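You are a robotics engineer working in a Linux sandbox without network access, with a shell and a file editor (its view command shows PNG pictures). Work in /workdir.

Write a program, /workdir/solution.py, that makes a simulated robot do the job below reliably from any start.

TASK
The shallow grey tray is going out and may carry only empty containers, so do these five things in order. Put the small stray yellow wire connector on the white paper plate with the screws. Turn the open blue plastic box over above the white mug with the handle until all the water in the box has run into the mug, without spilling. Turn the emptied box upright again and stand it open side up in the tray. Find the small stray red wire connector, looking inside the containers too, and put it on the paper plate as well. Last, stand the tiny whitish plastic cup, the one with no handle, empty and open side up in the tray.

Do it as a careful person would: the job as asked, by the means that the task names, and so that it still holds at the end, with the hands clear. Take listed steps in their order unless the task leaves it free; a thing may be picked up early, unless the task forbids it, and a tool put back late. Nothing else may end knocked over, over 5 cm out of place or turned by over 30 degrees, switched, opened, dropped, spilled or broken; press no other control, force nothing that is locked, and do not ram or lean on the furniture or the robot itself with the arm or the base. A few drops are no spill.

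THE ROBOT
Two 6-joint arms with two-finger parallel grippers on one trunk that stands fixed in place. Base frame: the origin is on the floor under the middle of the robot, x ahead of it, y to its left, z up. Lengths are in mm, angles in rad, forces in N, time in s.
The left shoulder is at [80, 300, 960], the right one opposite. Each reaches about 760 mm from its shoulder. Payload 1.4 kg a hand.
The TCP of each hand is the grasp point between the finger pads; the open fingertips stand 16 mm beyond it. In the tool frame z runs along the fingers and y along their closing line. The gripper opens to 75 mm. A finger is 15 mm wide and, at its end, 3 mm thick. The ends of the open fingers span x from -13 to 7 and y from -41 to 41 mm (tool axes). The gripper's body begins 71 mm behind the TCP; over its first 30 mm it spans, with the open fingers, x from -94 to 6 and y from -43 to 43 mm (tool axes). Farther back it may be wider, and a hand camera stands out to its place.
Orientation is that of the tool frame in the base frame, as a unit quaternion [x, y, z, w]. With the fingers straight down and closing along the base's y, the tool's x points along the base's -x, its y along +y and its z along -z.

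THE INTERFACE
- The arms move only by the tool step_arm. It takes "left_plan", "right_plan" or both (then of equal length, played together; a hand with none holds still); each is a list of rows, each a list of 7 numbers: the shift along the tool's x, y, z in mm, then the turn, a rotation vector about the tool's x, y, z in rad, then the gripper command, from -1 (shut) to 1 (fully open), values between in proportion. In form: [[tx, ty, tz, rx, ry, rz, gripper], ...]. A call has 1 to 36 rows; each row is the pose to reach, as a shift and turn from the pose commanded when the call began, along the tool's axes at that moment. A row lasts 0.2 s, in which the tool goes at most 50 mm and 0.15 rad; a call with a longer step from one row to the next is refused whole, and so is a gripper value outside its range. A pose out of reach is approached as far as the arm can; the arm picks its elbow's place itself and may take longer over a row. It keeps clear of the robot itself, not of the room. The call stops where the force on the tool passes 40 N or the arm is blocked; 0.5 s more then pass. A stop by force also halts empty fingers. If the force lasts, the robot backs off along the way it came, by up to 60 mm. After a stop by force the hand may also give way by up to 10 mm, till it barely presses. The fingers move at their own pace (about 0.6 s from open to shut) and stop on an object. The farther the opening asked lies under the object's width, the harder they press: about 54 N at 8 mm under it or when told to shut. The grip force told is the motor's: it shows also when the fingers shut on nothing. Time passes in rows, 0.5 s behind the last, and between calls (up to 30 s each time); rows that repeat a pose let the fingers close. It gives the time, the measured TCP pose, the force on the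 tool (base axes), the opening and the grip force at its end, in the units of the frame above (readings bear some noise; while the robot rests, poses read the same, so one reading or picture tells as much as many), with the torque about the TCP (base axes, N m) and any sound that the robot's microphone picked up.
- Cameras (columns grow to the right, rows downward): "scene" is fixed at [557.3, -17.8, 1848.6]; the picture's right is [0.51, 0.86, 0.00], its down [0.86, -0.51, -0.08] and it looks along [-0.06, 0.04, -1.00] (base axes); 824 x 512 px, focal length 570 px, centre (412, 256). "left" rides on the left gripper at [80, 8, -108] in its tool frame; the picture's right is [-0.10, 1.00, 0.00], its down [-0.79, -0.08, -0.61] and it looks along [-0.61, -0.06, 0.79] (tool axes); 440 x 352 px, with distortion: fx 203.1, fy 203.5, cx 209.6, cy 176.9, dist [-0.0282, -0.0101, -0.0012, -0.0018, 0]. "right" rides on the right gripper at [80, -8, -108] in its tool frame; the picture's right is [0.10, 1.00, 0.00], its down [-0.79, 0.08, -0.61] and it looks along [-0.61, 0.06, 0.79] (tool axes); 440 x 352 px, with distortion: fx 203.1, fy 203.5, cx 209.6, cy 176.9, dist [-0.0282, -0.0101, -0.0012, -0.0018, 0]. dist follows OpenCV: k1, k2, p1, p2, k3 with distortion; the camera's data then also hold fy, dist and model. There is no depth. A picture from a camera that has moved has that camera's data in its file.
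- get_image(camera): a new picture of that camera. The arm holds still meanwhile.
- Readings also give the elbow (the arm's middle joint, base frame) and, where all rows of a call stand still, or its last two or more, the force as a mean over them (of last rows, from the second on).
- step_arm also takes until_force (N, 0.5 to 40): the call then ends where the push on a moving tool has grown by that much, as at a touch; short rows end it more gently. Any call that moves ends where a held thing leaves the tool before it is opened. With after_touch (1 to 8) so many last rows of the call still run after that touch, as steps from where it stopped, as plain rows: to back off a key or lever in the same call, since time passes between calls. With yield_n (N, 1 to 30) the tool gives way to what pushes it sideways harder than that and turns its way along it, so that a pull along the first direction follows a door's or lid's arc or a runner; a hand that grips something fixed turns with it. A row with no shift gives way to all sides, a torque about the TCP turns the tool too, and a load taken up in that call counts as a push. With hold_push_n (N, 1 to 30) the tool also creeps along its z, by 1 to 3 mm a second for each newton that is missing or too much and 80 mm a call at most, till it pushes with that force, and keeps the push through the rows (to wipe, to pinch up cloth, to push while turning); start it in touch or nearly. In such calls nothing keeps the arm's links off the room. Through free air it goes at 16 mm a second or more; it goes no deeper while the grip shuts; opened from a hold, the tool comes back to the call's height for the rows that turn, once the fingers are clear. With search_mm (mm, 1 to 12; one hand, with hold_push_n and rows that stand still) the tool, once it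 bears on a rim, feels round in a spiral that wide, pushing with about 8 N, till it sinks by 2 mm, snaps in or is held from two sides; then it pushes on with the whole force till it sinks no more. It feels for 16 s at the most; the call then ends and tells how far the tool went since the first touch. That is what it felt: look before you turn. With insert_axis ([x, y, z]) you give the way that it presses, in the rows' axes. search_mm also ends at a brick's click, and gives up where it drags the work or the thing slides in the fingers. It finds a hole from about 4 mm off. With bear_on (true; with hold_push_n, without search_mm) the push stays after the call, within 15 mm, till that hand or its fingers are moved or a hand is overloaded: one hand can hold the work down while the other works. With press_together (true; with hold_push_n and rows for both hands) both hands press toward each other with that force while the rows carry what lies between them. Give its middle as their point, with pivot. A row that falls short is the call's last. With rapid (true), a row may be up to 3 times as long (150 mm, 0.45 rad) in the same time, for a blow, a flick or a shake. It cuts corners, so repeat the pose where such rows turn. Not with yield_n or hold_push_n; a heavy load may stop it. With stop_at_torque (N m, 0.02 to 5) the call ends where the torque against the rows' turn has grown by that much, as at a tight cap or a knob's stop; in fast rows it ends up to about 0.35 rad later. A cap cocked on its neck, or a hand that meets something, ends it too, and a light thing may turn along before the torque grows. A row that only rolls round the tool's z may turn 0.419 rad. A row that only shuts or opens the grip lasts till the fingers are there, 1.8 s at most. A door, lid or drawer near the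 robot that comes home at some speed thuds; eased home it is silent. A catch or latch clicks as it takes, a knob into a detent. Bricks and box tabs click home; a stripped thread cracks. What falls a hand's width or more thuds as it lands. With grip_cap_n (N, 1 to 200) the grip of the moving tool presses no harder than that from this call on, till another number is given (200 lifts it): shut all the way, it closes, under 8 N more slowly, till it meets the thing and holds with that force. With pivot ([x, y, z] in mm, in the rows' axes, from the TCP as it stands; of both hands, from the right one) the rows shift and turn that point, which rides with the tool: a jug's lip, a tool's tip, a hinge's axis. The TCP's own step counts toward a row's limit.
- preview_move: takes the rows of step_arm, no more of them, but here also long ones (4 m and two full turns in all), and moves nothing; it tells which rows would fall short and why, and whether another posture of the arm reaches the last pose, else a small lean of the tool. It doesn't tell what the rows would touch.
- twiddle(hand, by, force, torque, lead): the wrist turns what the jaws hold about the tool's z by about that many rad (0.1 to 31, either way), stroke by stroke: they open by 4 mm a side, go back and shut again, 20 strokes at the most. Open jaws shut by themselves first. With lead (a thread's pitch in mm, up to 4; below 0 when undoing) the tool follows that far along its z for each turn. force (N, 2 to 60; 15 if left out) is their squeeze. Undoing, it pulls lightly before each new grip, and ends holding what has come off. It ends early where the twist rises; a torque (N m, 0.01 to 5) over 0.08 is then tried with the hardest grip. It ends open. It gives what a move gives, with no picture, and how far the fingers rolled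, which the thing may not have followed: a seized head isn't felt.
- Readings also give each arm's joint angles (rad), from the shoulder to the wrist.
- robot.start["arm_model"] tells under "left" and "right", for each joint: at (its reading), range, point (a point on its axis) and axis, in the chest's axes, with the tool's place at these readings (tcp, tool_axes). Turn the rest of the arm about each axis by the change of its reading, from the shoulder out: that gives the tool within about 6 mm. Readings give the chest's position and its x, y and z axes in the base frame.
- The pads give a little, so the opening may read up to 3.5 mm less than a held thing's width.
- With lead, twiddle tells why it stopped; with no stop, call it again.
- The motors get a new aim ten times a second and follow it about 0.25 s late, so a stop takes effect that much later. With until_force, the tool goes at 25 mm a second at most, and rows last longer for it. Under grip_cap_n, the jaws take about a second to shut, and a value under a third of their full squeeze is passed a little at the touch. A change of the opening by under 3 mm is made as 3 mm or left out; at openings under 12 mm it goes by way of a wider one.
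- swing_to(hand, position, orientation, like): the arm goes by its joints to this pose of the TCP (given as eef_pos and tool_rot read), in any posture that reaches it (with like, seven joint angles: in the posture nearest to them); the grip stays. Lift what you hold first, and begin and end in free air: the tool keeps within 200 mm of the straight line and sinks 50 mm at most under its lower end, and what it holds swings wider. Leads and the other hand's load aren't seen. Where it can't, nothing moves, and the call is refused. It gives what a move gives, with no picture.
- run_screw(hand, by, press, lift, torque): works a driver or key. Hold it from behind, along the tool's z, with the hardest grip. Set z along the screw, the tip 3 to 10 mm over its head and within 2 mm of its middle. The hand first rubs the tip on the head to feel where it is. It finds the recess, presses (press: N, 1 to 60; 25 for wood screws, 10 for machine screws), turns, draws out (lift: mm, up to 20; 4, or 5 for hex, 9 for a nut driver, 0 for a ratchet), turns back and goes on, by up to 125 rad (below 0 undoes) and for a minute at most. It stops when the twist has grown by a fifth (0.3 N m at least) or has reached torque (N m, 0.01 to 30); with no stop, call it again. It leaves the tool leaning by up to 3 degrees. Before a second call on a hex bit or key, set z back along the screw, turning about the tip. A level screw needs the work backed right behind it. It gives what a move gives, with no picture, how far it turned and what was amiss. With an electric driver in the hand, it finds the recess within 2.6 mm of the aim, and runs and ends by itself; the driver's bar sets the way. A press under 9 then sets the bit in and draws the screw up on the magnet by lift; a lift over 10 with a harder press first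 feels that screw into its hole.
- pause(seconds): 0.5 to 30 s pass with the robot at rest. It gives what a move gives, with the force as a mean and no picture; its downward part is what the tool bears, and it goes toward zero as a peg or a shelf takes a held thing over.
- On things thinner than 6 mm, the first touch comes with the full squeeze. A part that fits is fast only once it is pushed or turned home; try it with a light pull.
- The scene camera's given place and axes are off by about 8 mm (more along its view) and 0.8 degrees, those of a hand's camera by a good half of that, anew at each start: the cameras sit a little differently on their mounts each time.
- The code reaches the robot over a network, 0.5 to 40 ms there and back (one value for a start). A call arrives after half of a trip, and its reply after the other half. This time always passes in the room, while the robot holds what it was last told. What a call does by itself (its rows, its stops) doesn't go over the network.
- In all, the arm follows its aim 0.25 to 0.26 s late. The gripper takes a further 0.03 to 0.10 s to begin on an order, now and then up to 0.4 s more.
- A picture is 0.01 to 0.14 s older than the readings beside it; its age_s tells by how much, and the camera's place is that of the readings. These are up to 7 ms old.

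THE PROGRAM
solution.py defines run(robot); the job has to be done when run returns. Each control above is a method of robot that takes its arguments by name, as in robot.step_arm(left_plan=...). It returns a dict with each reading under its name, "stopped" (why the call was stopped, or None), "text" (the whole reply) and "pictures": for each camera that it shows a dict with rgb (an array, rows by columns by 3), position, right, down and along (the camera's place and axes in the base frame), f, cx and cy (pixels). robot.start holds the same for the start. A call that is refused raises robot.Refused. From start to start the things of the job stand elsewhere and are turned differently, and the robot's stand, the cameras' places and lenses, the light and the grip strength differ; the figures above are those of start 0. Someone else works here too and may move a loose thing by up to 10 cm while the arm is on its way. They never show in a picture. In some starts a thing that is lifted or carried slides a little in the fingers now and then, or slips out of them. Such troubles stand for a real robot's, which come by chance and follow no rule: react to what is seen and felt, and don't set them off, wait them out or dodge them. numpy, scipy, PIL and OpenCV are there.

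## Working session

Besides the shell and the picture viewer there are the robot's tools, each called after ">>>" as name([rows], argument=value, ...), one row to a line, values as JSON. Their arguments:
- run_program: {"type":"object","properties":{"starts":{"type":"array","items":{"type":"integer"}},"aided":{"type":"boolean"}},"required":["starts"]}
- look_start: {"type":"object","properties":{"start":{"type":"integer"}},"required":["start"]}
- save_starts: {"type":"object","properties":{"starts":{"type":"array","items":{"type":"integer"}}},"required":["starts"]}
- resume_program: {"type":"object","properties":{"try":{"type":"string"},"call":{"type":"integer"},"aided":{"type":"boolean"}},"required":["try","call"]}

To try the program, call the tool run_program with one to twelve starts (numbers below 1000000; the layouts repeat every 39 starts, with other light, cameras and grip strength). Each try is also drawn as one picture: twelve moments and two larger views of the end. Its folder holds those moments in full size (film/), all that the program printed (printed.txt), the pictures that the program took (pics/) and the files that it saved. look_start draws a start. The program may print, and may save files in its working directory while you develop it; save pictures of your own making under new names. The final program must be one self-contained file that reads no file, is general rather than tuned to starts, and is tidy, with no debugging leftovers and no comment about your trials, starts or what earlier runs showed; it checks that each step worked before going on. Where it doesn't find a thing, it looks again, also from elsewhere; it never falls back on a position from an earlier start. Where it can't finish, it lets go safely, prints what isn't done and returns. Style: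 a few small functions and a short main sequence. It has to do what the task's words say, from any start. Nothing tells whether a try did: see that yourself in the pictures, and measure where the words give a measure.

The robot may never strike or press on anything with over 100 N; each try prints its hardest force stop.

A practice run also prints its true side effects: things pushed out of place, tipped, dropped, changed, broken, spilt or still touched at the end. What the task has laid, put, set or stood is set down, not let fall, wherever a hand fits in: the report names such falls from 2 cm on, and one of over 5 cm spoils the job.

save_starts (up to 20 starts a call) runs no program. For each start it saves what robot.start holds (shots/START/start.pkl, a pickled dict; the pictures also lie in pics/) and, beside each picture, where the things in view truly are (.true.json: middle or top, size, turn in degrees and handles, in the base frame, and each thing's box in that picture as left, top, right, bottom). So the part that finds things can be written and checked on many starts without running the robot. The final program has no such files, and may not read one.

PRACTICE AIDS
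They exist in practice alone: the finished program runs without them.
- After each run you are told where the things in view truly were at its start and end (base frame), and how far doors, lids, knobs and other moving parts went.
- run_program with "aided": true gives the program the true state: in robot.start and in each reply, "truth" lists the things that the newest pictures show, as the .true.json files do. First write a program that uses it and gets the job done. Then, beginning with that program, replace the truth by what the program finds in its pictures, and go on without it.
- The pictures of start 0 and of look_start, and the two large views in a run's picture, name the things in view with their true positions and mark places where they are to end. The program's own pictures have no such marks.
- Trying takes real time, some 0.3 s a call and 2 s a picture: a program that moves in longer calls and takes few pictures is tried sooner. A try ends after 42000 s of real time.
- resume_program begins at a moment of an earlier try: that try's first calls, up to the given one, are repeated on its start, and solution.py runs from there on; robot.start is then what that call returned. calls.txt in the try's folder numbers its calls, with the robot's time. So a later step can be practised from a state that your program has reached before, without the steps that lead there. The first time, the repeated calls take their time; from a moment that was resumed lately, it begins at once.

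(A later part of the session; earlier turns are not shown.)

```bash
cd /workdir; cat src/25_track.py src/27_find.py src/30_hand.py
```

```text
def grain(rgb):
    """The fine pattern of a picture, free of its brightness and colour cast."""
    image = np.log(rgb.astype(np.float32) + 20)
    return blur(image, 1.2) - blur(image, 4)


class GroundCue:
    """Scores small rigid motions of the bench by how well its pattern, known from above, lies in a hand picture."""
    HALF = 8

    def __init__(self, view, ground, things, pivot, reach):
        half, self.reach = self.HALF, reach
        height, width = view.free.shape
        points = view.at_height(np.dstack(np.meshgrid(np.arange(0, width, 4), np.arange(0, height, 4))) + 1.5, BENCH)
        points = cv2.resize(points, (width, height))
        uv = ground.project(points).astype(np.float32)
        usable = view.uncovered(things, 0) * cv2.remap(ground.free, uv, None, cv2.INTER_NEAREST)
        usable *= norm(points - view.eye) < min(3.2 * (view.eye[2] - BENCH), 650)
        usable = cv2.erode(usable, np.ones((2 * half + 3,) * 2), borderValue=0)
        expected, seen = grain(cv2.remap(ground.rgb, uv, None, cv2.INTER_LINEAR)), grain(view.rgb)
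        texture = np.sqrt(cv2.blur((expected ** 2).mean(2), (2 * half + 1,) * 2)) * usable
        cells = [(v, u) for v in range(0, height, 11) for u in range(0, width, 11) if texture[v, u] > 0.004]
        cells = np.array(cells, int).reshape(-1, 2)[RNG.permutation(len(cells))[:140]]
        seen = cv2.copyMakeBorder(seen, *[half + reach] * 4, cv2.BORDER_CONSTANT)
        size = 2 * (half + reach) + 1
        self.maps = np.zeros((max(len(cells), 1), 2 * reach + 1, 2 * reach + 1), np.float32)
        for i, (v, u) in enumerate(cells):
            patch = expected[v - half:v + half + 1, u - half:u + half + 1]
            self.maps[i] = cv2.matchTemplate(seen[v:v + size, u:u + size], patch, cv2.TM_CCOEFF_NORMED)
        self.maps = np.maximum(self.maps.reshape(-1, 2 * reach + 1), 0) ** 3
        self.flow = flow(view, points[cells[:, 0], cells[:, 1]], pivot)
        self.origin = np.c_[np.zeros(len(cells)), np.arange(len(cells)) * (2 * reach + 1)] + reach
        self.blurred = {}

    def score(self, changes, scale):
        if scale not in self.blurred:
            self.blurred[scale] = blur(self.maps, 0.7 * scale) * max(scale, 1) ** 0.5 if scale > 1 else self.maps
        moves = (changes @ self.flow.reshape(-1, 6).T).reshape(len(changes), -1, 2)
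        return 2.5 * sample(self.blurred[scale], self.origin + np.clip(moves, -self.reach, self.reach)).sum(1)


def track(view, ground, things, pivot, spread):
    """Corrects the pose of a hand picture's camera from the bench and the things on it. Gives the evidence."""
    wide = max(spread[:3]) > 8 or max(spread[3:]) > 0.03
    for reach, scales in ((36, (5, 3, 2, 1.2)) if wide else (16, (3, 2, 1.2)), (6, (1.2, 0.6, 0.3))):
        edges = [outline(view, name, pose, things) for name, pose in things.items() if SHAPES[name].floor]
        cues = [EdgeCue(view, *[np.concatenate(part) for part in zip(*edges)], pivot),
                GroundCue(view, ground, things, pivot, reach)]
        change = align(cues, spread, scales)
        view.pose = inv(nudged(frame(pivot), change) @ frame(-pivot)) @ view.pose
    peak = sum(cue.score(change[None], 0.8)[0] for cue in cues)
    around = change + RNG.normal(size=(60, 6)) * [4, 4, 4, 0.02, 0.02, 0.02]
    return peak - np.median(sum(cue.score(around, 0.8) for cue in cues))


# ---------------------------------------------------------------- finding things

CELL = 2.0
GRID = np.dstack(np.meshgrid(np.arange(200, 790, CELL), np.arange(-440, 500, CELL)))
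LID = Shape(0, 0, 28.5, 28.5, 122, wall=6)
LOOKS = {       # the outline from above, its colour, the band inside the rim that has it, the weight of edges around it
    'plate': (SHAPES['plate'], 'pale', (4, 50), 0), 'tray': (SHAPES['tray'], 'grey', (4, 30), 0),
    'box': (SHAPES['box'], 'blue', (1, 5), 0), 'mug': (SHAPES['mug'], 'neutral', (1, 30), 0),
    'cup': (SHAPES['cup'], 'pale', (2, 10), -1.0), 'can': (LID, 'bench', (-8, -1), 0)}


def ramp(value, low, high):
    return np.clip((value - low) / (high - low), 0, 1)


def tints(rgb, white):
    """How much (0 to 1) each pixel has each of the colours that matter."""
    r, g, b = np.moveaxis(np.log((rgb + 10.0) / (white + 10.0)).astype(np.float32), -1, 0)
    neutral = ramp(r - b, 0.2, 0.08) * ramp(b - r, 0.5, 0.3)
    wood = ramp(r - b, 0.08, 0.18) * ramp(r, -0.45, -0.25) * ramp(r - g, 0.55, 0.35)
    return {'neutral': neutral, 'pale': neutral * ramp(g, -0.6, -0.3), 'grey': neutral * ramp(g, -0.2, -0.4),
            'blue': ramp(b - r, 0.35, 0.7), 'fiery': ramp(r - g, 0.4, 0.8), 'red': ramp(r - g, 0.4, 0.8) * ramp(g - b, 0.35, 0.2),
            'yellow': ramp(g - b, 0.25, 0.7) * ramp(r - g, 0.6, 0.4) * ramp(r - g, -0.1, 0),
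            'bench': np.maximum(wood, ramp(g, -0.3, -0.1))}


def grid_at(height):
    return np.dstack([GRID, np.full(GRID.shape[:2], BENCH + height)])


def mean_over(image, kernel, weight=1.0):
    return cv2.filter2D(image, -1, kernel * weight / kernel.sum())


def search(view, name, colours, taken):
    """The likeliest pose of a container in a picture from above, where no other thing stands, and its score."""
    shape, colour, (near, deep), busy = LOOKS[name]
    uv = view.project(grid_at(shape.height))
    field, tint = edge_field(sample(view.rgb, uv), 0.9), sample(colours[colour], uv)
    others = {n: p for n, p in taken.items() if n != name and (n != 'tray' or name not in ('box', 'cup'))}
    room = sample(view.uncovered(others), uv)
    half = int(shape.reach / CELL) + 6
    x, y = np.meshgrid(*[np.arange(-half, half + 1) * CELL] * 2)
    found = []
    for angle in np.radians(np.arange(0, 180, 6) if shape.a else [0]):
        side = shape.beside(np.dstack([x, y, np.full_like(x, shape.height)]) @ about('z', angle))
        down, right = np.gradient(side / CELL)
        rim = np.exp(-((side + shape.wall / 2) / (1.2 + shape.wall / 2)) ** 2)
        arcs = [rim] if shape.a else [rim * (np.cos(np.arctan2(y, x) - k * np.pi / 4) > 0.9) for k in range(8)]
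        score = np.array([mean_over(field[..., 0], arc, right ** 2 - down ** 2) + mean_over(field[..., 1], arc, 2 * right * down)
                          for arc in arcs])
        score = score.mean(0) - 0.7 * score.std(0)
        if busy:
            score += mean_over(norm(field), (side > 4) & (side < 9), busy)
            score += mean_over(sample(colours['red'], uv), side < -14, 0.3)
        score *= mean_over(tint, (-side > near) & (-side < deep)) * room
        at = np.unravel_index(score.argmax(), score.shape)
        found.append((score[at], frame([*GRID[at], BENCH], about('z', angle))))
    return max(found, key=lambda entry: entry[0])


def find_handle(view, mug, colours):
    """The pose of the mug's handle: the colourless bar that stands out from it."""
    poses = frame(mug[:3, 3], about('z', np.radians(np.arange(0, 360, 3)))) @ frame([56, 0, 0])
    ridge = np.array([[-11, 0, 79], [-5, 0, 80], [1, 0, 79], [7, 0, 76], [12, 0, 71]])

    def along(image, y):
        return sample(image, view.project(apply(poses, ridge + [0, y, 0])))

    direction = doubled(view.project(poses[:, :3, 3]) - view.project(mug[:3, 3]))[:, None]
    left, right = (np.maximum(np.sum(along(view.edges(0.8), y) * direction, -1), 0.05).mean(1) for y in (-7, 7))
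    body, beside = along(colours['neutral'], 0).mean(1), (along(colours['neutral'], -14) + along(colours['neutral'], 14)).mean(1)
    return poses[np.argmax(left * right * (body + 0.2) * (2.5 - beside))]


def find_spot(view, name, colours, things, near=None):
    """Where a connector's colour is strongest as a small spot of its own, and that strength."""
    uv = view.project(grid_at(15))
    usable = view.uncovered({n: p for n, p in things.items() if n == 'can'})
    tint, around = (sample(colours[colour] * usable, uv) for colour in (name, 'fiery' if name == 'red' else name))
    score = blur(tint, 4 / CELL) - 1.5 * np.maximum(blur(around, 14 / CELL) - 0.15, 0)
    if near is not None:
        score *= norm(GRID - near[:2]) < 35
    at = np.unravel_index(score.argmax(), score.shape)
    return score[at], frame([*GRID[at], BENCH + 4])


SLIDE = np.array([1, 1, 0, 0, 0, 0.02])     # the spread of a thing that stands on the bench, per mm of doubt


class Bench:
    """What is known of the bench: where the things stand, and how its top looks from above."""

    def __init__(self, robot):
        self.robot, self.things = robot, {}
        self.view = View(robot.get_image(camera='scene')['pictures']['scene'])
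        self.colours = tints(self.view.rgb, np.percentile(self.view.rgb, 95, (0, 1)))
        plate = search(self.view, 'plate', self.colours, {})[1]
        self.white = np.median(sample(self.view.rgb, self.view.project(apply(plate, SHAPES['plate'].ring(19, 10)[0]))), 0)
        self.colours = tints(self.view.rgb, self.white)
        rise = refine(self.view, 'plate', plate, {}, [3, 3, 20, 0, 0, 0])[0][2, 3] - BENCH
        self.view.pose = shifted(self.view.pose, -rise * UP)        # the plate's known size gives the camera's height
        for name in (*LOOKS, 'yellow', 'red'):
            self.find(name)
        top = cv2.morphologyEx((self.colours['bench'] > 0.5).astype(np.uint8), cv2.MORPH_OPEN, np.ones((7, 7)))
        glove = cv2.morphologyEx((self.colours['fiery'] > 0.3).astype(np.uint8), cv2.MORPH_OPEN, np.ones((3, 3)))
        self.ground = copy.copy(self.view)
        self.ground.free = (cv2.dilate(top, np.ones((15, 15))) > cv2.dilate(glove, np.ones((5, 5)))) * self.view.uncovered(self.things)

    def find(self, name):
        if name in LOOKS:
            score, pose = search(self.view, name, self.colours, self.things)
            pose = refine(self.view, name, pose, self.things, 3 * SLIDE)[0] if name != 'can' else pose
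        else:
            score, pose = find_spot(self.view, name, self.colours, self.things)
        self.things[name] = pose
        if name == 'mug':
            self.things['handle'] = find_handle(self.view, pose, self.colours)
        if name == 'plate':
            floor = np.c_[np.mgrid[-74:75:3, -74:75:3].reshape(2, -1).T, np.full(2500, 8)]
            floor = floor[norm(floor[:, :2]) < 74]
            self.screws = floor[sample(self.view.rgb, self.view.project(apply(pose, floor)))[:, 1] < 0.7 * self.white[1]]

    def sight(self, view, name):
        """Corrects a thing's pose from a hand picture."""
        if name in LOOKS:
            self.things[name], match = refine(view, name, self.things[name], self.things, 3 * SLIDE)
        else:
            match, self.things[name] = find_spot(view, name, tints(view.rgb, self.white), self.things, self.things[name][:3, 3])
        return match


# ---------------------------------------------------------------- the hand's shape (tool frame)

OPEN = 75.0
FINGER = np.array([                 # z, x from, x to, thickness
    [15.4, -6.3, 5.6, 2.9], [5, -14.5, 6.3, 4.1], [-10, -25, 7.2, 5.6], [-25, -34, 8.1, 10], [-40, -41.6, 9.1, 15.4],
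    [-58, -58, 10, 25], [-62, -90, 10, 26], [-72, -94, 10, 26], [-92, -94, 10, 15]])


def block(low, high):
    return np.array([[x, y, z] for x in (low[0], high[0]) for y in (low[1], high[1]) for z in (low[2], high[2])], float)


def finger_edges(width):
    """Points and tangents of the fingers' edges that the hand's own camera sees."""
    z, far, near, thick = FINGER[:5].T
    lines = [np.c_[far, 0 * z, z], np.c_[near, 0 * z, z], np.c_[near, thick, z]]
    lines.append(np.array([line[0] for line in lines]))
    lines = [(line + [0, width / 2, 0]) * [1, side, 1] for line in lines for side in (-1, 1)]
    points = np.concatenate([np.linspace(a, b, 8)[1:-1] for line in lines for a, b in zip(line, line[1:])])
    return points, np.repeat(unit(np.concatenate([np.diff(line, axis=0) for line in lines])), 6, axis=0)


def cover_hand(view, tool, width):
    """Marks the pixels of a hand picture that show the hand itself."""
    for side in (-1, 1):
        for part in (FINGER[:4], FINGER[3:]):
            corners = [[x, side * (width / 2 + t), z] for z, *xs, thick in part for x in xs for t in (0, thick)]
            view.cover(apply(tool, np.array(corners)), margin=2)
    view.cover(apply(tool, block((-96, -width / 2 - 28, -92), (10, width / 2 + 28, -67))))
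    view.cover(apply(tool, block((-96, -52, -150), (10, 52, -90))))


def hand_points(width):
    """Points all over the fingers, the gripper's body, the camera and the wrist."""
    z = np.array([15.4, 10, 4, -2, -8, -14, -21, -30, -40, -49, -58, -62, -72, -92])
    x0, x1, thick = (np.interp(-z, -FINGER[:, 0], FINGER[:, i]) for i in (1, 2, 3))
    points = [[x, side * (width / 2 + t), z[i]] for i in range(len(z)) for side in (-1, 1)
              for x in np.linspace(x0[i], x1[i], 2 + i // 4) for t in (0, thick[i])]
    points += [[x, y, -70] for x in (-94, -60, -27, 8) for y in (-30, -10, 10, 30)]
    points += [[x, y, -110] for x in (-94, -44, 6) for y in (-50, 50)]
    points += [[-44 + 36 * np.cos(a), 36 * np.sin(a), z] for a in np.arange(6) * np.pi / 3 for z in (-145, -190)]
    points += [[x, 0, -132] for x in (20, 45)] + list(block((70, -20, -140), (106, 20, -104)))
    return np.array(points, float)


def find_mount(views, width):
    """Where a camera truly sits on its hand, from pictures of the fingers that are posed in the tool frame."""
    mount = views[0].pose
    for scales in ((3, 2, 1.2), (1.2, 0.6, 0.3)):
        for view in views:
            view.pose = mount
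        cues = [EdgeCue(view, *finger_edges(width), np.zeros(3)) for view in views]
        mount = inv(nudged(np.eye(4), align(cues, [4, 4, 4, 0.008, 0.008, 0.008], scales))) @ mount
    return mount
```

```bash
cd /workdir; cat src/35_kin.py src/38_drift.py src/40_arm.py
```

```text
# ---------------------------------------------------------------- the arm's joints

JOINTS = [0, 1, 3, 4, 5, 6]         # the readings hold a dummy at index 2
LEAST_BEND = 0.62                   # the hand's true place is unsteady when the elbow is any straighter


class Linkage:
    """Forward and inverse kinematics of one arm, from the model that the robot gives."""

    def __init__(self, start, side):
        model = start['arm_model'][side]
        chest = frame(start['chest position'], np.array(start['chest axes']).T)
        self.zero, self.limits = np.array(model['at'])[JOINTS], np.array(model['range'])[JOINTS]
        self.limits[2, 0] = LEAST_BEND
        self.points = apply(chest, np.array(model['point'])[JOINTS])
        self.axes = unit(np.array(model['axis'])[JOINTS] @ chest[:3, :3].T)
        self.tool = chest @ frame(model['tcp'], spin(rotvec(np.array(model['tool_axes']).T)))
        self.sign = np.sign(self.axes[0, 2])
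        square = np.array([0, 0, np.pi / 2, 0, np.pi / 2, 0])       # upper arm upright, all the rest level
        tool, (base, shoulder, elbow, wrist, swivel, _) = self.forward(square, joints=True)
        self.base, self.offset = np.r_[base[:2], shoulder[2]], shoulder[0] - base[0]
        self.upper, self.fore, self.neck = elbow[2] - shoulder[2], (wrist - elbow)[[0, 2]], swivel[0] - wrist[0]
        self.swivel = apply(inv(tool), np.array([[swivel[0], wrist[1], wrist[2]]]))[0]

    def forward(self, q, joints=False):
        moved, places = np.eye(4), []
        for i, (point, axis) in enumerate(zip(self.points, self.axes)):
            places.append(apply(moved, point[None])[..., 0, :])
            turn = spin(np.multiply.outer(q[..., i] - self.zero[i], axis))
            moved = moved @ frame(point - turn @ point, turn)
        return (moved @ self.tool, places) if joints else moved @ self.tool

    def inverse(self, tool):
        """Joint angles for tool poses, elbow up. Out of reach, the elbow's angle is beyond its limit."""
        x, z = tool[..., :3, 0], tool[..., :3, 2]
        wrist = tool[..., :3, 3] + tool[..., :3, :3] @ self.swivel - self.base
        turn = np.arctan2(wrist[..., 1], wrist[..., 0])
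        c, s = np.cos(turn), np.sin(turn)
        pitch = (np.arctan2(-z[..., 2], z[..., 0] * c + z[..., 1] * s) + 1.9) % (2 * np.pi) - 1.9
        yaw = np.arcsin(np.clip(z[..., 0] * s - z[..., 1] * c, -1, 1))
        out = np.hypot(wrist[..., 0], wrist[..., 1]) - self.offset - self.neck * np.cos(pitch)
        high = wrist[..., 2] + self.neck * np.sin(pitch)
        fore, crook = norm(self.fore), np.arctan2(self.fore[1], self.fore[0])
        cos_bend = (out ** 2 + high ** 2 - self.upper ** 2 - fore ** 2) / (2 * self.upper * fore)
        bend = np.arccos(np.clip(cos_bend, -1, 1))
        lift = np.arctan2(out, high) - np.arctan2(fore * np.sin(bend), self.upper + fore * np.cos(bend))
        elbow = bend + crook - np.maximum(cos_bend - 1, 0)
        under = np.stack([-np.sin(pitch) * c, -np.sin(pitch) * s, -np.cos(pitch)], -1)
        roll = np.arctan2(np.sum(np.cross(under, x) * z, -1), np.sum(under * x, -1))
        return np.stack([self.sign * turn, lift, elbow, pitch - lift - elbow + np.pi / 2,
                         np.pi / 2 + self.sign * yaw, self.sign * roll], -1)


class Drift:
    """Learns from the hand's pictures where the hand truly is at given joint readings.

    The model has an offset and a gain for each joint, a fixed change of pose, and a rest that is smooth in the joints.
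    """
    MIDDLE = np.array([0, 0.4, 1.5, 0.8, 1.57, 0])
    PRIOR = np.r_[[0.03] * 6, [0.015] * 6, 9, 9, 4, [0.02] * 3]
    REST = np.array([1.5, 1.5, 1.5, 0.005, 0.005, 0.005])

    def __init__(self, link):
        self.link, self.terms = link, np.zeros(18)
        self.q, self.seen, self.weights = np.zeros((0, 6)), np.zeros((0, 4, 4)), np.zeros((0, 6))

    def likeness(self, q):
        return np.exp(-0.5 * np.sum((q[..., None, :] - self.q) ** 2, -1) / 0.35 ** 2)

    def trend(self, q, terms):
        return nudged(self.link.forward(q + terms[:6] + terms[6:12] * (q - self.MIDDLE)), terms[12:])

    def pose(self, q):
        return nudged(self.trend(q, self.terms), self.likeness(q) @ self.weights)

    def joints(self, pose, exact=True):
        """The joint readings at which the hand truly has these poses."""
        def undo(rest):
            q = self.link.inverse(nudged(pose, -self.terms[12:] - rest))
            return (q - self.terms[:6] + self.terms[6:12] * self.MIDDLE) / (1 + self.terms[6:12])
        q = undo(0)
        return undo(self.likeness(q) @ self.weights) if exact else q

    def learn(self, q, pose):
        self.q, self.seen = np.r_[self.q, [q]], np.r_[self.seen, [pose]]
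        covariance = self.likeness(self.q) + 0.2 * np.eye(len(self.q))
        whiten = inv(np.linalg.cholesky(covariance))

        def misfit(scaled):
            return np.r_[(whiten @ gap(self.trend(self.q, scaled * self.PRIOR), self.seen) / self.REST).ravel(), scaled]

        self.terms = least_squares(misfit, self.terms / self.PRIOR, max_nfev=6).x * self.PRIOR
        self.weights = np.linalg.solve(covariance, gap(self.trend(self.q, self.terms), self.seen))


# ---------------------------------------------------------------- moving and looking

LAG = np.radians([0.17, 0.5, 0.42, 0.42, 0.3, 0.38])        # how far friction keeps each joint behind its aim
PARKED = np.array([-1.05, 0.25, 1.3, 1.15, 1.57, 0])


def clearance(points, things):
    """The least distance of clouds of points (..., n, 3) from the things, the bench and the robot's chest."""
    x, y, z = np.moveaxis(points, -1, 0)
    least = np.minimum.reduce([z - BENCH, np.maximum(x - 168, z - 865), np.hypot(x - 60, np.abs(y) - 300) - 70])
    for name, pose in things.items():
        least = np.minimum(least, SHAPES[name].distance((points - pose[:3, 3]) @ pose[:3, :3]))
    return least.min(-1)


def tilt(pose):
    return np.arccos(np.clip(pose[..., 2, 2], -1, 1))


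class Arm:
    """One arm. Poses are true poses of its tool; `load` names what it holds and `held` is that thing's pose in the tool."""

    def __init__(self, robot, side):
        self.robot, self.side = robot, side
        self.link = Linkage(robot.start, side)
        self.drift = Drift(self.link)
        self.lead, self.opening, self.load, self.held, self.mount = np.zeros(6), OPEN, None, None, None
        self.note(robot.start)

    def note(self, reply):
        self.read = frame(reply[self.side + '_eef_pos'], Rotation.from_quat(reply[self.side + '_tool_rot']).as_matrix())
        self.q, self.width = self.link.inverse(self.read), reply[self.side + '_grip_width']

    @property
    def pose(self):
        return self.drift.pose(self.q)

    def slack(self, poses):
        """How far (rad) the nearest joint is from its limit; negative where a pose cannot be reached."""
        q = self.drift.joints(poses, exact=False)
        return np.minimum(q - self.link.limits[:, 0], self.link.limits[:, 1] - q).min(-1)

    def cloud(self):
        """Points of the hand and its load, in the tool frame."""
        points = hand_points(self.width)
        return np.r_[points, apply(self.held, SHAPES[self.load].skin(32, 5))] if self.load else points

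    def play(self, joints, **options):
        """Runs through joint readings, one to a row, leading each joint by its friction."""
        for first in range(0, len(joints), 36):
            origin, last, rows = inv(self.link.forward(self.q + self.lead)), self.q, []
            for q in joints[first:first + 36]:
                self.lead, last = np.clip(self.lead + 6 * (q - last), -LAG, LAG), q
                step = origin @ self.link.forward(q + self.lead)
                rows.append([*step[:3, 3], *rotvec(step[:3, :3]), 2 * self.opening / OPEN - 1])
            reply = self.robot.step_arm(**{self.side + '_plan': np.array(rows).tolist()}, **options)
            self.note(reply)
            if reply['stopped']:
                raise Failed(f"the {self.side} arm was stopped: {reply['stopped']}")

    def sweep(self, joints, pace=1.0):
        """Follows a line of joint readings, easing in and out."""
        joints = np.clip(np.r_[[self.q], joints], *self.link.limits.T)
        poses = self.link.forward(joints)
        steps = gap(poses[:-1], poses[1:])
        run = np.r_[0, np.cumsum(np.maximum(norm(steps[:, :3]) / 36, norm(steps[:, 3:]) / 0.11) / pace + 1e-6)]
        count = int(run[-1]) + 4
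        speed = np.minimum(np.minimum(np.arange(count) + 0.5, count - 0.5 - np.arange(count)), 3)
        at = np.r_[np.cumsum(speed) / speed.sum(), 1] * run[-1]
        self.play(np.array([np.interp(at, run, column) for column in joints.T]).T)

    def slide(self, goal, pace=0.4, within=1.2):
        """Goes straight to a pose and corrects what friction leaves."""
        self.sweep(self.drift.joints(between(self.pose, goal, np.linspace(0.1, 1, 10))), pace)
        for _ in range(3):
            if norm(gap(self.pose, goal)[:3]) > within:
                self.play(np.clip(self.drift.joints(np.array([goal] * 2)), *self.link.limits.T))

    def route(self, goal, things, most_tilt=np.pi):
        """Joint readings on a clear way to goal, over which the load leans no more than most_tilt."""
        share = np.linspace(0, 1, 31)
        ways = [self.drift.pose(self.q + share[:, None] * (self.drift.joints(goal) - self.q)), between(self.pose, goal, share)]
        cloud, best = self.cloud(), (0, None)
        ends = clearance(apply(np.array([self.pose, goal]), cloud), things)
        wanted = np.minimum(np.minimum(ends[0] - 2 + 150 * share, ends[1] - 2 + 150 * (1 - share)), 30)
        for rise in (0, 30, 60, 100, 150):
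            for way in ways:
                way = shifted(way, np.outer(np.minimum(2 * np.sin(np.pi * share), 1), rise * UP))
                joints = np.clip(self.drift.joints(way), *self.link.limits.T)
                way = self.drift.pose(joints)
                if np.abs(np.diff(joints, axis=0)).max() > 0.3 or (self.load and tilt(way @ self.held).max() > most_tilt):
                    continue
                room = clearance(apply(way, cloud), things)
                if np.all(room >= wanted):
                    return joints
                best = max(best, (room[2:-2].min() - 6, joints), key=lambda entry: entry[0])
        if best[1] is None:
            raise Failed(f'no clear way for the {self.side} hand')
        return best[1]

    def go(self, goal, things, pace=1.0, most_tilt=np.pi):
        self.sweep(self.route(goal, things, most_tilt), pace)

    def park(self, things):
        if np.abs(self.q - PARKED).max() > 0.1:
            self.go(self.drift.pose(PARKED), things)

    def grip(self, opening, force=200):
        self.opening = opening
        self.play(np.array([self.q] * 3), grip_cap_n=force)

    def picture(self):
        """A picture from this hand's camera, posed where the camera is believed to be."""
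        view = View(self.robot.get_image(camera=self.side)['pictures'][self.side])
        view.pose = self.pose @ (inv(self.read) @ view.pose if self.mount is None else self.mount)
        return view

    def locate(self, view, q, bench):
        """Learns where the hand truly was when it took a picture at these joint readings."""
        tool = self.drift.pose(q)
        cover_hand(view, tool, self.width)
        if self.load:
            view.cover(apply(tool @ self.held, SHAPES[self.load].skin()), 6)
        known = self.drift.likeness(q).max(initial=0) > 0.3
        spread = [4] * 3 + [0.015] * 3 if known else [7] * 3 + [0.031] * 3 if len(self.drift.q) else [14] * 3 + [0.06] * 3
        view.pose = tool @ self.mount
        evidence = track(view, bench.ground, bench.things, tool[:3, 3], spread)
        if evidence > 30:
            self.drift.learn(q, view.pose @ inv(self.mount))
        view.pose = self.drift.pose(q) @ self.mount
        return evidence

    def look(self, bench):
        view = self.picture()
        self.locate(view, self.q, bench)
        return view


def prepare(robot):
    """Moves the arms out of the scene camera's way, surveys the bench and calibrates both hands."""
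    arms, firsts = [Arm(robot, side) for side in ('left', 'right')], []
    for arm in arms:
        q, views = arm.q, []
        for share in (0, 0.5, 1):
            if share:
                arm.sweep(q + np.array([[share - 0.25], [share]]) * (PARKED - q))
            views.append(arm.picture())
            views[-1].pose = inv(arm.pose) @ views[-1].pose
        arm.mount = find_mount(views, arm.width)
        firsts.append((views[0], q))
    bench = Bench(robot)
    for arm, first in zip(arms, firsts):
        arm.locate(*first, bench)
    return bench, *arms
```

```bash
cd /workdir; cat src/50_plan.py src/60_steps.py; cat dev/harness.py dev/hooks.py dev/show.py dev/plan_t.py dev/build.py
```

```text
# ---------------------------------------------------------------- choosing grips, places and the pour

DOWN = np.diag([-1.0, 1.0, -1.0])
Grip = namedtuple('Grip', 'height pad turns leans rolls shifts lean opening widths force lift')
ALL_ROUND = range(0, 360, 15)
PINCH = Grip(18, (-2, 0, 7), ALL_ROUND, range(-36, 1, 6), (0,), (0,), -20, 26, (7, 25), 15, 70)
GRIPS = {
    'yellow': PINCH, 'red': PINCH,
    'cup': Grip(31, (-6, 0, -1), ALL_ROUND, range(-36, 9, 6), (-11, 0, 11), (0,), -15, 69, (44, 60), 5, 70),
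    'box': Grip(45, (-4, 0, 0), (0, 180), range(-50, 51, 10), (0,), (-15, 0, 15), -20, OPEN, (50, 62), 200, 115),
}


def combinations(*lists):
    return [column.ravel() for column in np.meshgrid(*lists, indexing='ij')]


def without(things, *names):
    return {name: pose for name, pose in things.items() if name not in names}


def strain(slack):
    """The cost of working near a joint's limit."""
    return np.where(slack < 0.03, np.inf, 3 * ramp(slack, 0.2, 0.03) ** 2)


def crowding(room, least, enough):
    """The cost of working near other things."""
    return np.where(room < least, np.inf, 3 * ramp(room, enough, least) ** 2)


def reach_cost(arm, name, tools, lift, things):
    """The cost of coming straight down to these tool poses, opened for a thing, and of going up again."""
    cost = strain(np.min([arm.slack(shifted(tools, rise * UP)) for rise in (0, lift / 2, lift)], 0))
    fit, points = np.isfinite(cost), hand_points(GRIPS[name].opening)
    tips, body, others = points[:, 2] > -22, points[:, 2] < -69, without(things, name)
    for part, near, least, enough in ((tips, others, 1, 6), (~tips & ~body, others, 4, 16), (body, things, 6, 20)):
        room = [clearance(apply(shifted(tools[fit], rise * UP), points[part]), near) for rise in (0, 25, 60)]
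        cost[fit] += crowding(np.min(room, 0), least, enough)
    return cost


def holds(arm, name, things):
    """Tool poses, in the thing's own frame, by which this arm can take it, with their costs; the best come first."""
    grip = GRIPS[name]
    turn, lean, roll, shift = combinations(grip.turns, grip.leans, grip.rolls, grip.shifts)
    turned = about('z', np.radians(turn)) @ DOWN @ about('x', np.radians(roll)) @ about('y', np.radians(lean))
    tools = frame(np.c_[shift, 0 * shift, np.full(len(shift), grip.height)], turned) @ frame(-np.array(grip.pad))
    cost = ((lean - grip.lean) / 35) ** 2 + (roll / 15) ** 2 + (shift / 25) ** 2
    cost += reach_cost(arm, name, things[name] @ tools, grip.lift, things)
    return [(cost[i], tools[i]) for i in np.argsort(cost) if np.isfinite(cost[i])]


def spots(name, bench):
    """Where a thing may stand on the plate or in the tray, with the cost of each place."""
    things = without(bench.things, name)
    base = things['plate' if SHAPES[name] is CONNECTOR else 'tray']
    x, y, turn = combinations(np.arange(-70, 71, 10), np.arange(-70, 71, 10), np.radians(ALL_ROUND))
    poses = base @ frame(np.c_[x, y, np.full(len(x), 4)], about('z', turn))
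    if SHAPES[name] is CONNECTOR:
        screws = apply(base, bench.screws)
        cost = crowding(norm(poses[:, None, :2, 3] - screws[:, :2]).min(1, initial=99), 10, 24) + crowding(78 - np.hypot(x, y), 8, 16)
        for other in ('yellow', 'red'):
            cost += crowding(norm(poses[:, :2, 3] - things[other][:2, 3]), 25, 45) if other in things else 0
    else:
        ring = apply(poses, SHAPES[name].ring(SHAPES[name].height, count=32)[0])
        cost = crowding(-SHAPES['tray'].beside(apply(inv(base), ring)).max(1), 8, 18)
        ring[..., 2] = BENCH + 50
        cost += crowding(clearance(ring, without(things, 'tray')), 8, 25)
        if name == 'box':
            end = apply(base, np.array([[55 * -np.sign(base[1, 0]), 0, 50]]))       # the end that stays free for the cup
            cost += crowding(SHAPES['box'].beside(apply(inv(poses), end))[:, 0], 25, 85)
    return poses[np.isfinite(cost)], cost[np.isfinite(cost)]


def best_spot(arm, name, hold, places, things):
    """The cheapest of the places for a thing in this hold, and its cost."""
    poses, cost = places
    order = np.argsort(cost + strain(arm.slack(poses @ hold)) + strain(arm.slack(shifted(poses @ hold, 60 * UP))))[:80]
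    cost = cost[order] + reach_cost(arm, name, poses[order] @ hold, 60, without(things, name))
    return (cost.min(), poses[order[cost.argmin()]]) if len(order) else (np.inf, None)


def tipped(mug, way, heading_, angle):
    """Poses of the box, tilted by angle toward a heading, with its lowest corner over the mug.

    way is the direction of the tilt in the box's own frame.
    """
    toward = np.stack([np.cos(heading_), np.sin(heading_), 0 * heading_], -1)
    corner = np.stack([46 * np.sign(np.cos(way)), 27 * np.sign(np.sin(way)), 70 + 0 * way], -1)
    turn = about('z', heading_) @ about('y', angle) @ about('z', -way)
    height = np.interp(np.degrees(angle), (0, 30, 40, 50, 60, 80, 100), (84, 72, 52, 38, 30, 19, 15))
    lip = mug[:3, 3] - 10 * toward + np.multiply.outer(SHAPES['mug'].height + height, UP)
    return frame(lip - np.einsum('...ij,...j', turn, corner), turn)


def best_pour(arm, hold, things):
    """The cheapest way to empty the box in this hold: its cost and (way, first heading, last heading, last tilt)."""
    ways = np.radians([quarter + side * off for quarter in (0, 180) for side in (-1, 1) for off in (25, 40, 55, 70)])
    way, last, angle = combinations(ways, np.radians(np.arange(0, 360, 10)), np.radians([105, 115, 125]))
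    cost = ((np.abs(np.sin(way)) - 0.6) / 0.3) ** 2 + ((np.radians(125) - angle) / 0.2) ** 2
    ends = tipped(things['mug'], way, last, angle) @ hold
    fit = np.argsort(cost + strain(arm.slack(ends)))[:60]
    pick, swing = combinations(fit, np.radians([0, -20, 20, -45, 45]))
    pours = np.c_[way[pick], last[pick] + swing, last[pick], angle[pick]]
    tools = pour_path(things['mug'], pours, np.linspace(0, 1, 11)) @ hold
    cost = cost[pick] + swing ** 2 + strain(arm.slack(tools).min(0))
    fit = np.argsort(cost)[:20]
    room = clearance(apply(tools[:, fit], hand_points(57)), without(things, 'box')).min(0)
    cost = cost[fit] + crowding(room, 10, 30)
    return cost.min(), pours[fit[cost.argmin()]]


def pour_path(mug, pour, share):
    way, first, last, angle = pour.T
    return tipped(mug, way + 0 * np.multiply.outer(share, way), first + np.multiply.outer(share, last - first), np.multiply.outer(share, angle))


def best_hold(arm, name, bench):
    """The hold that best serves the whole of a thing's trip."""
    places, best = spots(name, bench), (np.inf, None)
    for cost, hold in holds(arm, name, bench.things):
        if cost < best[0] and name == 'box':
            cost += best_pour(arm, hold, bench.things)[0]
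        if cost < best[0]:
            best = min(best, (cost + best_spot(arm, name, hold, places, bench.things)[0], hold), key=lambda entry: entry[0])
    return best


# ---------------------------------------------------------------- the steps

def pick(arm, bench, name):
    grip, hold = GRIPS[name], best_hold(arm, name, bench)[1]
    if hold is None:
        raise Failed(f'no way to take the {name}')
    arm.opening = grip.opening
    arm.go(shifted(bench.things[name] @ hold, grip.lift * UP), bench.things)
    for height in (SHAPES[name].height - grip.height + 26, 0):
        bench.sight(arm.look(bench), name)
        arm.slide(shifted(bench.things[name] @ hold, height * UP))
    arm.look(bench)
    arm.grip(0, grip.force)
    if not grip.widths[0] < arm.width < grip.widths[1]:
        raise Failed(f'missed the {name}')
    arm.load, arm.held = name, inv(arm.pose) @ bench.things.pop(name)
    arm.held[1, 3] = inv(hold)[1, 3]
    arm.slide(shifted(arm.pose, grip.lift * UP), within=10)
    arm.look(bench)


def put(arm, bench):
    name, hold = arm.load, inv(arm.held)
    base = 'plate' if SHAPES[name] is CONNECTOR else 'tray'
    spot = best_spot(arm, name, hold, spots(name, bench), bench.things)[1]
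    spot = inv(bench.things[base]) @ spot
    arm.go(shifted(bench.things[base] @ spot @ hold, 60 * UP), bench.things)
    bench.sight(arm.look(bench), base)
    arm.slide(shifted(bench.things[base] @ spot @ hold, 1.5 * UP))
    arm.look(bench)
    arm.grip(GRIPS[name].opening)
    bench.things[name], arm.load = bench.things[base] @ spot, None
    arm.slide(shifted(arm.pose, 60 * UP), within=10)
    bench.sight(arm.look(bench), name)


def pour(arm, bench):
    hold = inv(arm.held)
    plan = best_pour(arm, hold, bench.things)[1]
    path = pour_path(bench.things['mug'], plan, np.linspace(0, 1, 25)) @ hold
    arm.go(path[0], bench.things, 0.4, 0.25)
    arm.look(bench)
    for first in range(0, 25, 4):
        arm.sweep(arm.drift.joints(path[first:first + 5]), 0.25)
        arm.picture()
        arm.robot.get_image(camera='scene')
    arm.play(np.array([arm.q] * 10))
    arm.picture()
    arm.sweep(arm.drift.joints(path[::-1]), 0.8)
    arm.look(bench)


def run(robot):
    bench, left, right = prepare(robot)
    for arm, name in ((right, 'yellow'), (left, 'box'), (right, 'red'), (right, 'cup')):
        (left if arm is right else right).park(bench.things)
        pick(arm, bench, name)
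        if name == 'box':
            pour(arm, bench)
        put(arm, bench)
    right.park(bench.things)
import pickle,time,traceback,functools,re
import numpy as np
import sol
from truth import true_things
np.set_printoptions(precision=1,suppress=True,linewidth=200)
LOG=[]; STATE={}
class Tap:
    def __init__(s,robot): s._r=robot; s.start=robot.start; s.Refused=robot.Refused; LOG.append(('start',{},robot.start))
    def __getattr__(s,k):
        f=getattr(s._r,k)
        def call(**kw):
            r=f(**kw); LOG.append((k,kw,r)); STATE['n']=STATE.get('n',0)+1
            if 'time' in r: STATE['t']=r['time']
            if 'truth' in r: STATE['truth']=r['truth']
            odd=[l for l in r['text'].split('\n') if not re.match(r'(time|left|right|chest|taken)[_ :]?',l) or 'reach' in l]
            if odd or r.get('stopped'): say('  !',r.get('stopped'),odd)
            return r
        return call
def say(*a): print('%d %.0f'%(STATE.get('n',0),STATE.get('t',0)),*a)
def mark(kind,**kw): LOG.append(('mark',kind,kw))
def wrap(owner,name,after):
    f=getattr(owner,name)
    @functools.wraps(f)
    def g(*a,**k):
        r=f(*a,**k); after(r,*a,**k); return r
    setattr(owner,name,g)
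def install():
    import hooks; hooks.install(sol,wrap,say,mark,STATE,LOG)
def run(robot,main=None):
    t0=time.time(); LOG.clear(); STATE.clear()
    if not getattr(sol,'_hooked',0): install(); sol._hooked=1
    try: (main or sol.run)(Tap(robot))
    except Exception: traceback.print_exc(limit=-4)
    say('real %.0f'%(time.time()-t0)); pickle.dump(LOG,open('log.pkl','wb'))
import numpy as np,copy
def install(S,wrap,say,mark,STATE,LOG):
    old=S.Arm.locate
    def locate(arm,view,q,bench):
        T=arm.drift.pose(q); ev=old(arm,view,q,bench); e=S.gap(T,arm.drift.pose(q))
        say(' look',arm.side[0],round(ev),e[:3],'%.1f'%np.degrees(S.norm(e[3:])),'w',arm.width)
        mark('look',side=arm.side,tool=arm.drift.pose(q),cam=view.pose.copy(),rgb=view.rgb,things=dict(bench.things),load=arm.load,held=arm.held,width=arm.width,q=q,ev=ev,n=STATE.get('n'),truth=STATE.get('truth'),white=bench.white)
        return ev
    S.Arm.locate=locate
    old2=S.Bench.sight
    def sight(b,view,name,*a,**k):
        p=b.things.get(name); m=old2(b,view,name,*a,**k); e=S.gap(p,b.things[name]); say('  sight',name,m and '%.2f'%m,e[:2],'%.1f'%np.degrees(e[5])); return m
    S.Bench.sight=sight
    wrap(S.Arm,'slide',lambda r,arm,goal,*a,**k: say(' slide',S.gap(goal,arm.pose)[:3],LOG[-1][2][arm.side+'_ft_force']))
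    wrap(S.Arm,'grip',lambda r,arm,*a,**k: say(' grip',a,arm.width,LOG[-1][2][arm.side+'_gripper_force']))
    wrap(S,'best_hold',lambda r,arm,name,*a,**k: say('HOLD',name,arm.side,'%.1f'%r[0],None if r[1] is None else np.degrees([np.arctan2(-r[1][0,1],r[1][1,1]),np.arcsin(r[1][2,0]),np.arcsin(r[1][2,1])])))
import sys
from truth import *; from common import *
np.set_printoptions(precision=1,suppress=True,linewidth=200)
def getlog(run): return pickle.load(open(f'/workdir/runs/{run}/log.pkl','rb'))
def pics(L):
    n=0; out={}
    for k,a,r in L[1:]:
        if k=='mark': continue
        n+=1
        if k=='get_image': out[n]=(a['camera'],r)
    return out
def looks(L): return {r['n']:r for k,a,r in L if k=='mark' and a=='look'}
def lookview(m,P):
    v=View(P[m['n']][1]['pictures'][m['side']]); v.pose=m['cam']; cover_hand(v,m['tool'],m['width']); return v
if __name__=='__main__':
    L=getlog(sys.argv[1]); P=pics(L); K=looks(L); ims=[]; sc=float(sys.argv[2])
    for n in map(int,sys.argv[3:]):
        c,r=P[n]; im=r['pictures'][c]['rgb']
        if c=='scene':
            v=View(r['pictures'][c]); G=np.dstack(np.meshgrid(np.linspace(250,760,352),np.linspace(-270,370,440),indexing='ij')); im=sample(v.rgb,v.project(np.dstack([G,np.full(G.shape[:2],800)])))
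        im=cv2.resize(im,None,fx=sc,fy=sc,interpolation=cv2.INTER_CUBIC)
        if n in K and c!='scene':
            m=K[n]; th=dict(m['things'])
            if m['load']: th[m['load']]=m['tool']@m['held']
            im=draw(lookview(m,P),th,sc,im=im)
        ims.append(label(im,n))
    montage(ims,max(1,int(1800/(440*sc))),'../out/a.png')
from truth import *; from common import *
import pickle,time,sol,os,sys
np.set_printoptions(precision=1,suppress=True,linewidth=200)
class R:
    def __init__(s,st): s.start=st
    def get_image(s,camera): return s.start
def desc(h):
    return 'turn %4.0f lean %3.0f roll %3.0f'%(np.degrees(np.arctan2(-h[0,1],h[1,1])),np.degrees(np.arcsin(h[2,0])),np.degrees(np.arcsin(h[2,1])))
def get(n):
    s,t=load(n); th=true_things(t); f=f'/tmp/bench{n}.pkl'
    if not os.path.exists(f):
        b=Bench(R(s)); pickle.dump(apply(inv(th['plate'])@b.things['plate']@frame(inv(b.things['plate'])[:3,:3]@(th['plate'][:3,3]-b.things['plate'][:3,3])),b.screws),open(f,'wb'))
    b=Bench.__new__(Bench); b.things=th; b.screws=pickle.load(open(f,'rb')); return b,Arm(R(s),'left'),Arm(R(s),'right')
if __name__=='__main__':
  for n in map(int,sys.argv[1:]) if len(sys.argv)>1 else range(39):
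    b,L,Rr=get(n); t0=time.time(); line=f'{n:2d}'
    for name,arm in(('yellow',Rr),('box',L),('red',Rr),('cup',Rr)):
        c,h=best_hold(arm,name,b)
        if h is None: line+=f' | {name} NONE({len(holds(arm,name,b.things))})'; b.things.pop(name); continue
        c2,p=best_spot(arm,name,h,spots(name,b),b.things); line+=f' | {name[0]} {c:.1f}({c2:.1f}) {desc(h)[10:]}'
        if name=='box': c3,po=best_pour(arm,h,b.things); line+=f' pour {c3:.1f} {np.degrees(po).round().astype(int)}'
        b.things[name]=p
    print(line,'%.0fs'%(time.time()-t0))
import glob,sys
def source(upto='99'):
    return ''.join(open(f).read() for f in sorted(glob.glob('/workdir/src/[0-9]*.py')) if f.split('/')[-1][:2]<=upto)
if __name__=='__main__':
    open('/workdir/dev/sol.py','w').write(source())
    if len(sys.argv)>1: open('/workdir/solution.py','w').write(source())
```

```bash
cd /workdir; ls runs; cat runs/008_start0/printed.txt | head -120; ls runs/008_start0 runs/008_start0/film; cat dev/truth.py dev/common.py
```

```text
003_start0
004_start0
005_start0
006_start0
007_start0
007_start3
008_start0
11 11  look l 113 [8.  5.5 3. ] 1.7 w 75.0
11 11  look r 220 [7.9 4.4 0.4] 4.2 w 75.0
11 11 HOLD yellow right 0.4 [ 15. -36.   0.]
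13 21  look r 177 [-0.1 -0.5 -1.3] 0.3 w 26.4
13 21   sight yellow 0.75 [-6.  0.] 0.0
17 27  slide [ 1.8 -1.8 -1.1] [-2.5, -1.8, -0.4]
18 27  look r 174 [-1.1  0.4  0.1] 0.3 w 26.4
18 27   sight yellow 0.71 [-4. -2.] 0.0
21 31  slide [-0.   1.  -0.2] [0.4, 0.9, 0.2]
22 31  look r 131 [-0.2 -1.  -0.3] 0.2 w 26.4
23 33  grip (0, 15) 11.5 10.2
24 36  slide [ 0.2 -1.7 -3.3] [0.1, -0.4, -3.1]
25 36  look r 195 [-0.4 -0.3 -0.3] 0.1 w 11.5
27 39  look r 96 [-3.9 -0.2 -0.4] 0.4 w 11.5
27 39   sight plate 0.50 [ 0.4 -0.8] 0.0
29 42  slide [-0.4  1.  -0.2] [-4.2, -1.8, 0.4]
30 42  look r 57 [ 1.9  1.1 -0.7] 0.2 w 11.5
31 44  grip (26,) 26.4 0.0
32 46  slide [-1.1 -0.1 -8.6] [0.7, 0.1, -2.1]
33 46  look r 92 [-0.3 -2.1 -0.2] 0.1 w 26.4
33 46   sight yellow 0.71 [4.2 2.7] -15.0
34 52 HOLD box left 1.8 [ -0. -50.   0.]
36 58  look l 138 [-2.8 -0.7 -2.9] 0.5 w 75.0
36 58   sight box 0.58 [ 0.4 -0.2] -0.5
40 63  slide [ 0.8  0.6 -0.1] [3.6, -0.9, 0.2]
41 63  look l 144 [-0.2 -1.9 -0.5] 0.3 w 75.0
41 63   sight box 0.57 [1.5 0.1] -0.4
43 67  slide [-0.2 -0.2  0.7] [-0.9, -0.9, 2.8]
44 67  look l 124 [0.6 0.1 0.8] 0.7 w 75.0
45 69  grip (0, 200) 56.4 53.7
47 72  slide [ 1.6 -0.3  2.9] [1.2, -0.4, -2.4]
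48 72  look l 117 [-0.4 -0.9 -0.6] 0.2 w 56.4
50 78  look l 52 [-1.9  1.2 -6.6] 0.5 w 56.4
75 114  look l 37 [ 0.9 -0.6 -0.2] 0.2 w 56.4
77 117  look l 68 [ 1.3 -2.3 -0.5] 0.7 w 56.4
77 117   sight tray 0.56 [-0.   0.3] -0.1
81 122  slide [5.3 2.2 6.3] [-0.7, 2.6, 14.4]
82 122  look l 70 [ 1.4 -0.9  1.4] 0.8 w 56.4
83 124  grip (75.0,) 75.0 0.1
85 127  slide [-0.5 -0.7  0.8] [-0.9, 3.3, -1.9]
86 127  look l 88 [ 3.7 -3.6 -1.4] 0.6 w 75.0
86 127   sight box 0.46 [10.6 14.6] -1.7
87 133 HOLD red right 2.0 [ 75. -30.   0.]
89 139  look r 210 [0.6 1.3 0.8] 0.2 w 26.4
89 139   sight red 0.77 [-2. -6.] 0.0
90 142  slide [-0.4  0.2 -0.8] [-0.7, 1.1, 1.3]
91 142  look r 121 [-1.1  0.7  0.7] 0.3 w 26.4
91 142   sight red 0.75 [0. 4.] 0.0
93 145  slide [0.5 0.3 0.4] [-0.8, -0.4, 4.0]
94 145  look r 82 [-0.7 -0.9  0.7] 0.3 w 26.4
95 148  grip (0, 15) 13.3 10.3
96 150  slide [ 0.6 -0.2  2.4] [0.6, 0.3, -1.7]
97 150  look r 197 [0.  0.3 0.1] 0.1 w 13.3
99 155  look r 239 [ 0.7 -0.7  0.3] 0.3 w 13.3
99 155   sight plate 0.54 [-0.4  1.1] 0.0
103 161  slide [ 0.2  0.8 -0.2] [-2.7, -1.1, 0.9]
104 161  look r 157 [-0.5 -1.1  1.5] 0.7 w 13.3
105 163  grip (26,) 26.4 0.0
106 165  slide [-1.8 -1.5 -7.6] [1.6, 0.2, -1.0]
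107 165  look r 236 [-0.   0.7 -0.3] 0.2 w 26.4
107 165   sight red 0.74 [-5.4 -0.4] 90.0
107 165 HOLD cup right 0.4 [135.   6.   0.]
109 172  look r 222 [0.7 3.7 1.4] 0.4 w 68.8
109 172   sight cup 0.53 [-0.3 -1.1] 0.0
110 175  slide [-0.1  0.2  0.4] [-1.7, 0.8, 1.1]
111 175  look r 208 [ 0.   0.8 -0.4] 0.5 w 68.8
111 175   sight cup 0.54 [0.7 0.1] 0.0
113 178  slide [ 0.   0.4 -0.1] [-0.3, 1.1, 2.3]
114 178  look r 166 [ 0.5 -0.3  0.5] 0.2 w 68.8
115 181  grip (0, 5) 53.3 3.4
116 183  slide [0.3 0.3 1.7] [-0.5, -0.2, -2.4]
117 183  look r 207 [-0.1 -0.   0.1] 0.1 w 53.3
120 192  look r 185 [ 2.2  0.1 -2.4] 0.6 w 53.3
120 192   sight tray 0.41 [-0.6  1.2] -1.3
123 197  slide [ 1.  -0.4 -0.2] [4.0, 2.2, 1.2]
124 197  look r 120 [-0.5  0.5 -0.9] 0.3 w 53.3
125 199  grip (69,) 69.4 0.1
126 201  slide [-0.6 -0.1 -3.2] [6.4, 3.0, -2.2]
127 201  look r 226 [ 0.1 -0.2 -0.6] 0.1 w 69.4
127 201   sight cup 0.71 [0.4 0.7] 0.0
128 208 real 626
runs/008_start0:
calls.txt
film
film.png
log.pkl
pics
printed.txt
solution.py

runs/008_start0/film:
00_0s.png
01_11s.png
02_33s.png
03_44s.png
04_63s.png
05_82s.png
06_95s.png
07_105s.png
08_127s.png
09_148s.png
10_183s.png
11_207s.png
from sol import *
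def true_things(t):
    out={}
    for x in t:
        n=x['name']
        if 'foot_top_z' not in x: continue
        p=frame([*x['centre'][:2],x['foot_top_z'][0]],about('z',np.radians(x.get('yaw',0))))
        if n=='fixings tray': out['tray']=p
        if n=='paper plate': out['plate']=p
        if n=='single outlet box': out['box']=p@frame(turn=about('z',np.pi/2))
        if n=='mug': out['mug']=p@frame([-19,0,0]); out['handle']=p@frame([37,0,0])
        if n=='small cup': out['cup']=p
        if n=='drink can': out['can']=p
    cons=[x for x in t if x['name']=='wire connector']
    for x in cons:
        p=frame([*x['centre'][:2],x['foot_top_z'][0]],about('z',np.radians(x.get('yaw',0))))
        out['red' if 'cup' in out and norm(p[:2,3]-out['cup'][:2,3])<30 else 'yellow']=p
    return out
def draw(view,things,sc=2,names=None,im=None,col=(0,255,0)):
    if im is None: im=cv2.resize(view.rgb,None,fx=sc,fy=sc,interpolation=cv2.INTER_CUBIC)
    for n,p in things.items():
        if names and n not in names: continue
        for u in (view.project(outline(view,n,p,things)[0])+.5)*sc-.5: cv2.circle(im,(int(round(u[0])),int(round(u[1]))),0,col,-1)
    return im
def true_scene(view,things):
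    for sc in((5,3,2,1.2),(1.5,.8,.4),(.8,.4,.2)):
        P=[outline(view,n,things[n],things) for n in('tray','plate','box','mug','cup') if n in things]
        piv=np.array([500,0,760.]); cue=EdgeCue(view,*[np.concatenate(p) for p in zip(*P)],piv)
        ch=align([cue],[20,20,20,.02,.02,.02],sc); D=nudged(frame(piv),ch)@frame(-piv); view.pose=inv(D)@view.pose
    return view
import pickle, json, numpy as np, cv2
def load(n):
    s=pickle.load(open(f'/workdir/shots/{n}/start.pkl','rb'))
    t=json.load(open(f'/workdir/shots/{n}/pics/000_scene.true.json'))['things']
    return s,t
def montage(ims,cols,path=None,scale=1):
    h=max(i.shape[0] for i in ims); w=max(i.shape[1] for i in ims)
    rows=(len(ims)+cols-1)//cols
    M=np.zeros((rows*h,cols*w,3),np.uint8)
    for k,i in enumerate(ims):
        M[k//cols*h:k//cols*h+i.shape[0],k%cols*w:k%cols*w+i.shape[1]]=i
    if scale!=1: M=cv2.resize(M,None,fx=scale,fy=scale,interpolation=cv2.INTER_AREA if scale<1 else cv2.INTER_CUBIC)
    if path: cv2.imwrite(path,M[...,::-1])
    return M
def label(im,t):
    im=np.ascontiguousarray(im).copy()
    cv2.putText(im,str(t),(4,18),0,.6,(0,0,0),3);cv2.putText(im,str(t),(4,18),0,.6,(0,255,0),1); return im
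```

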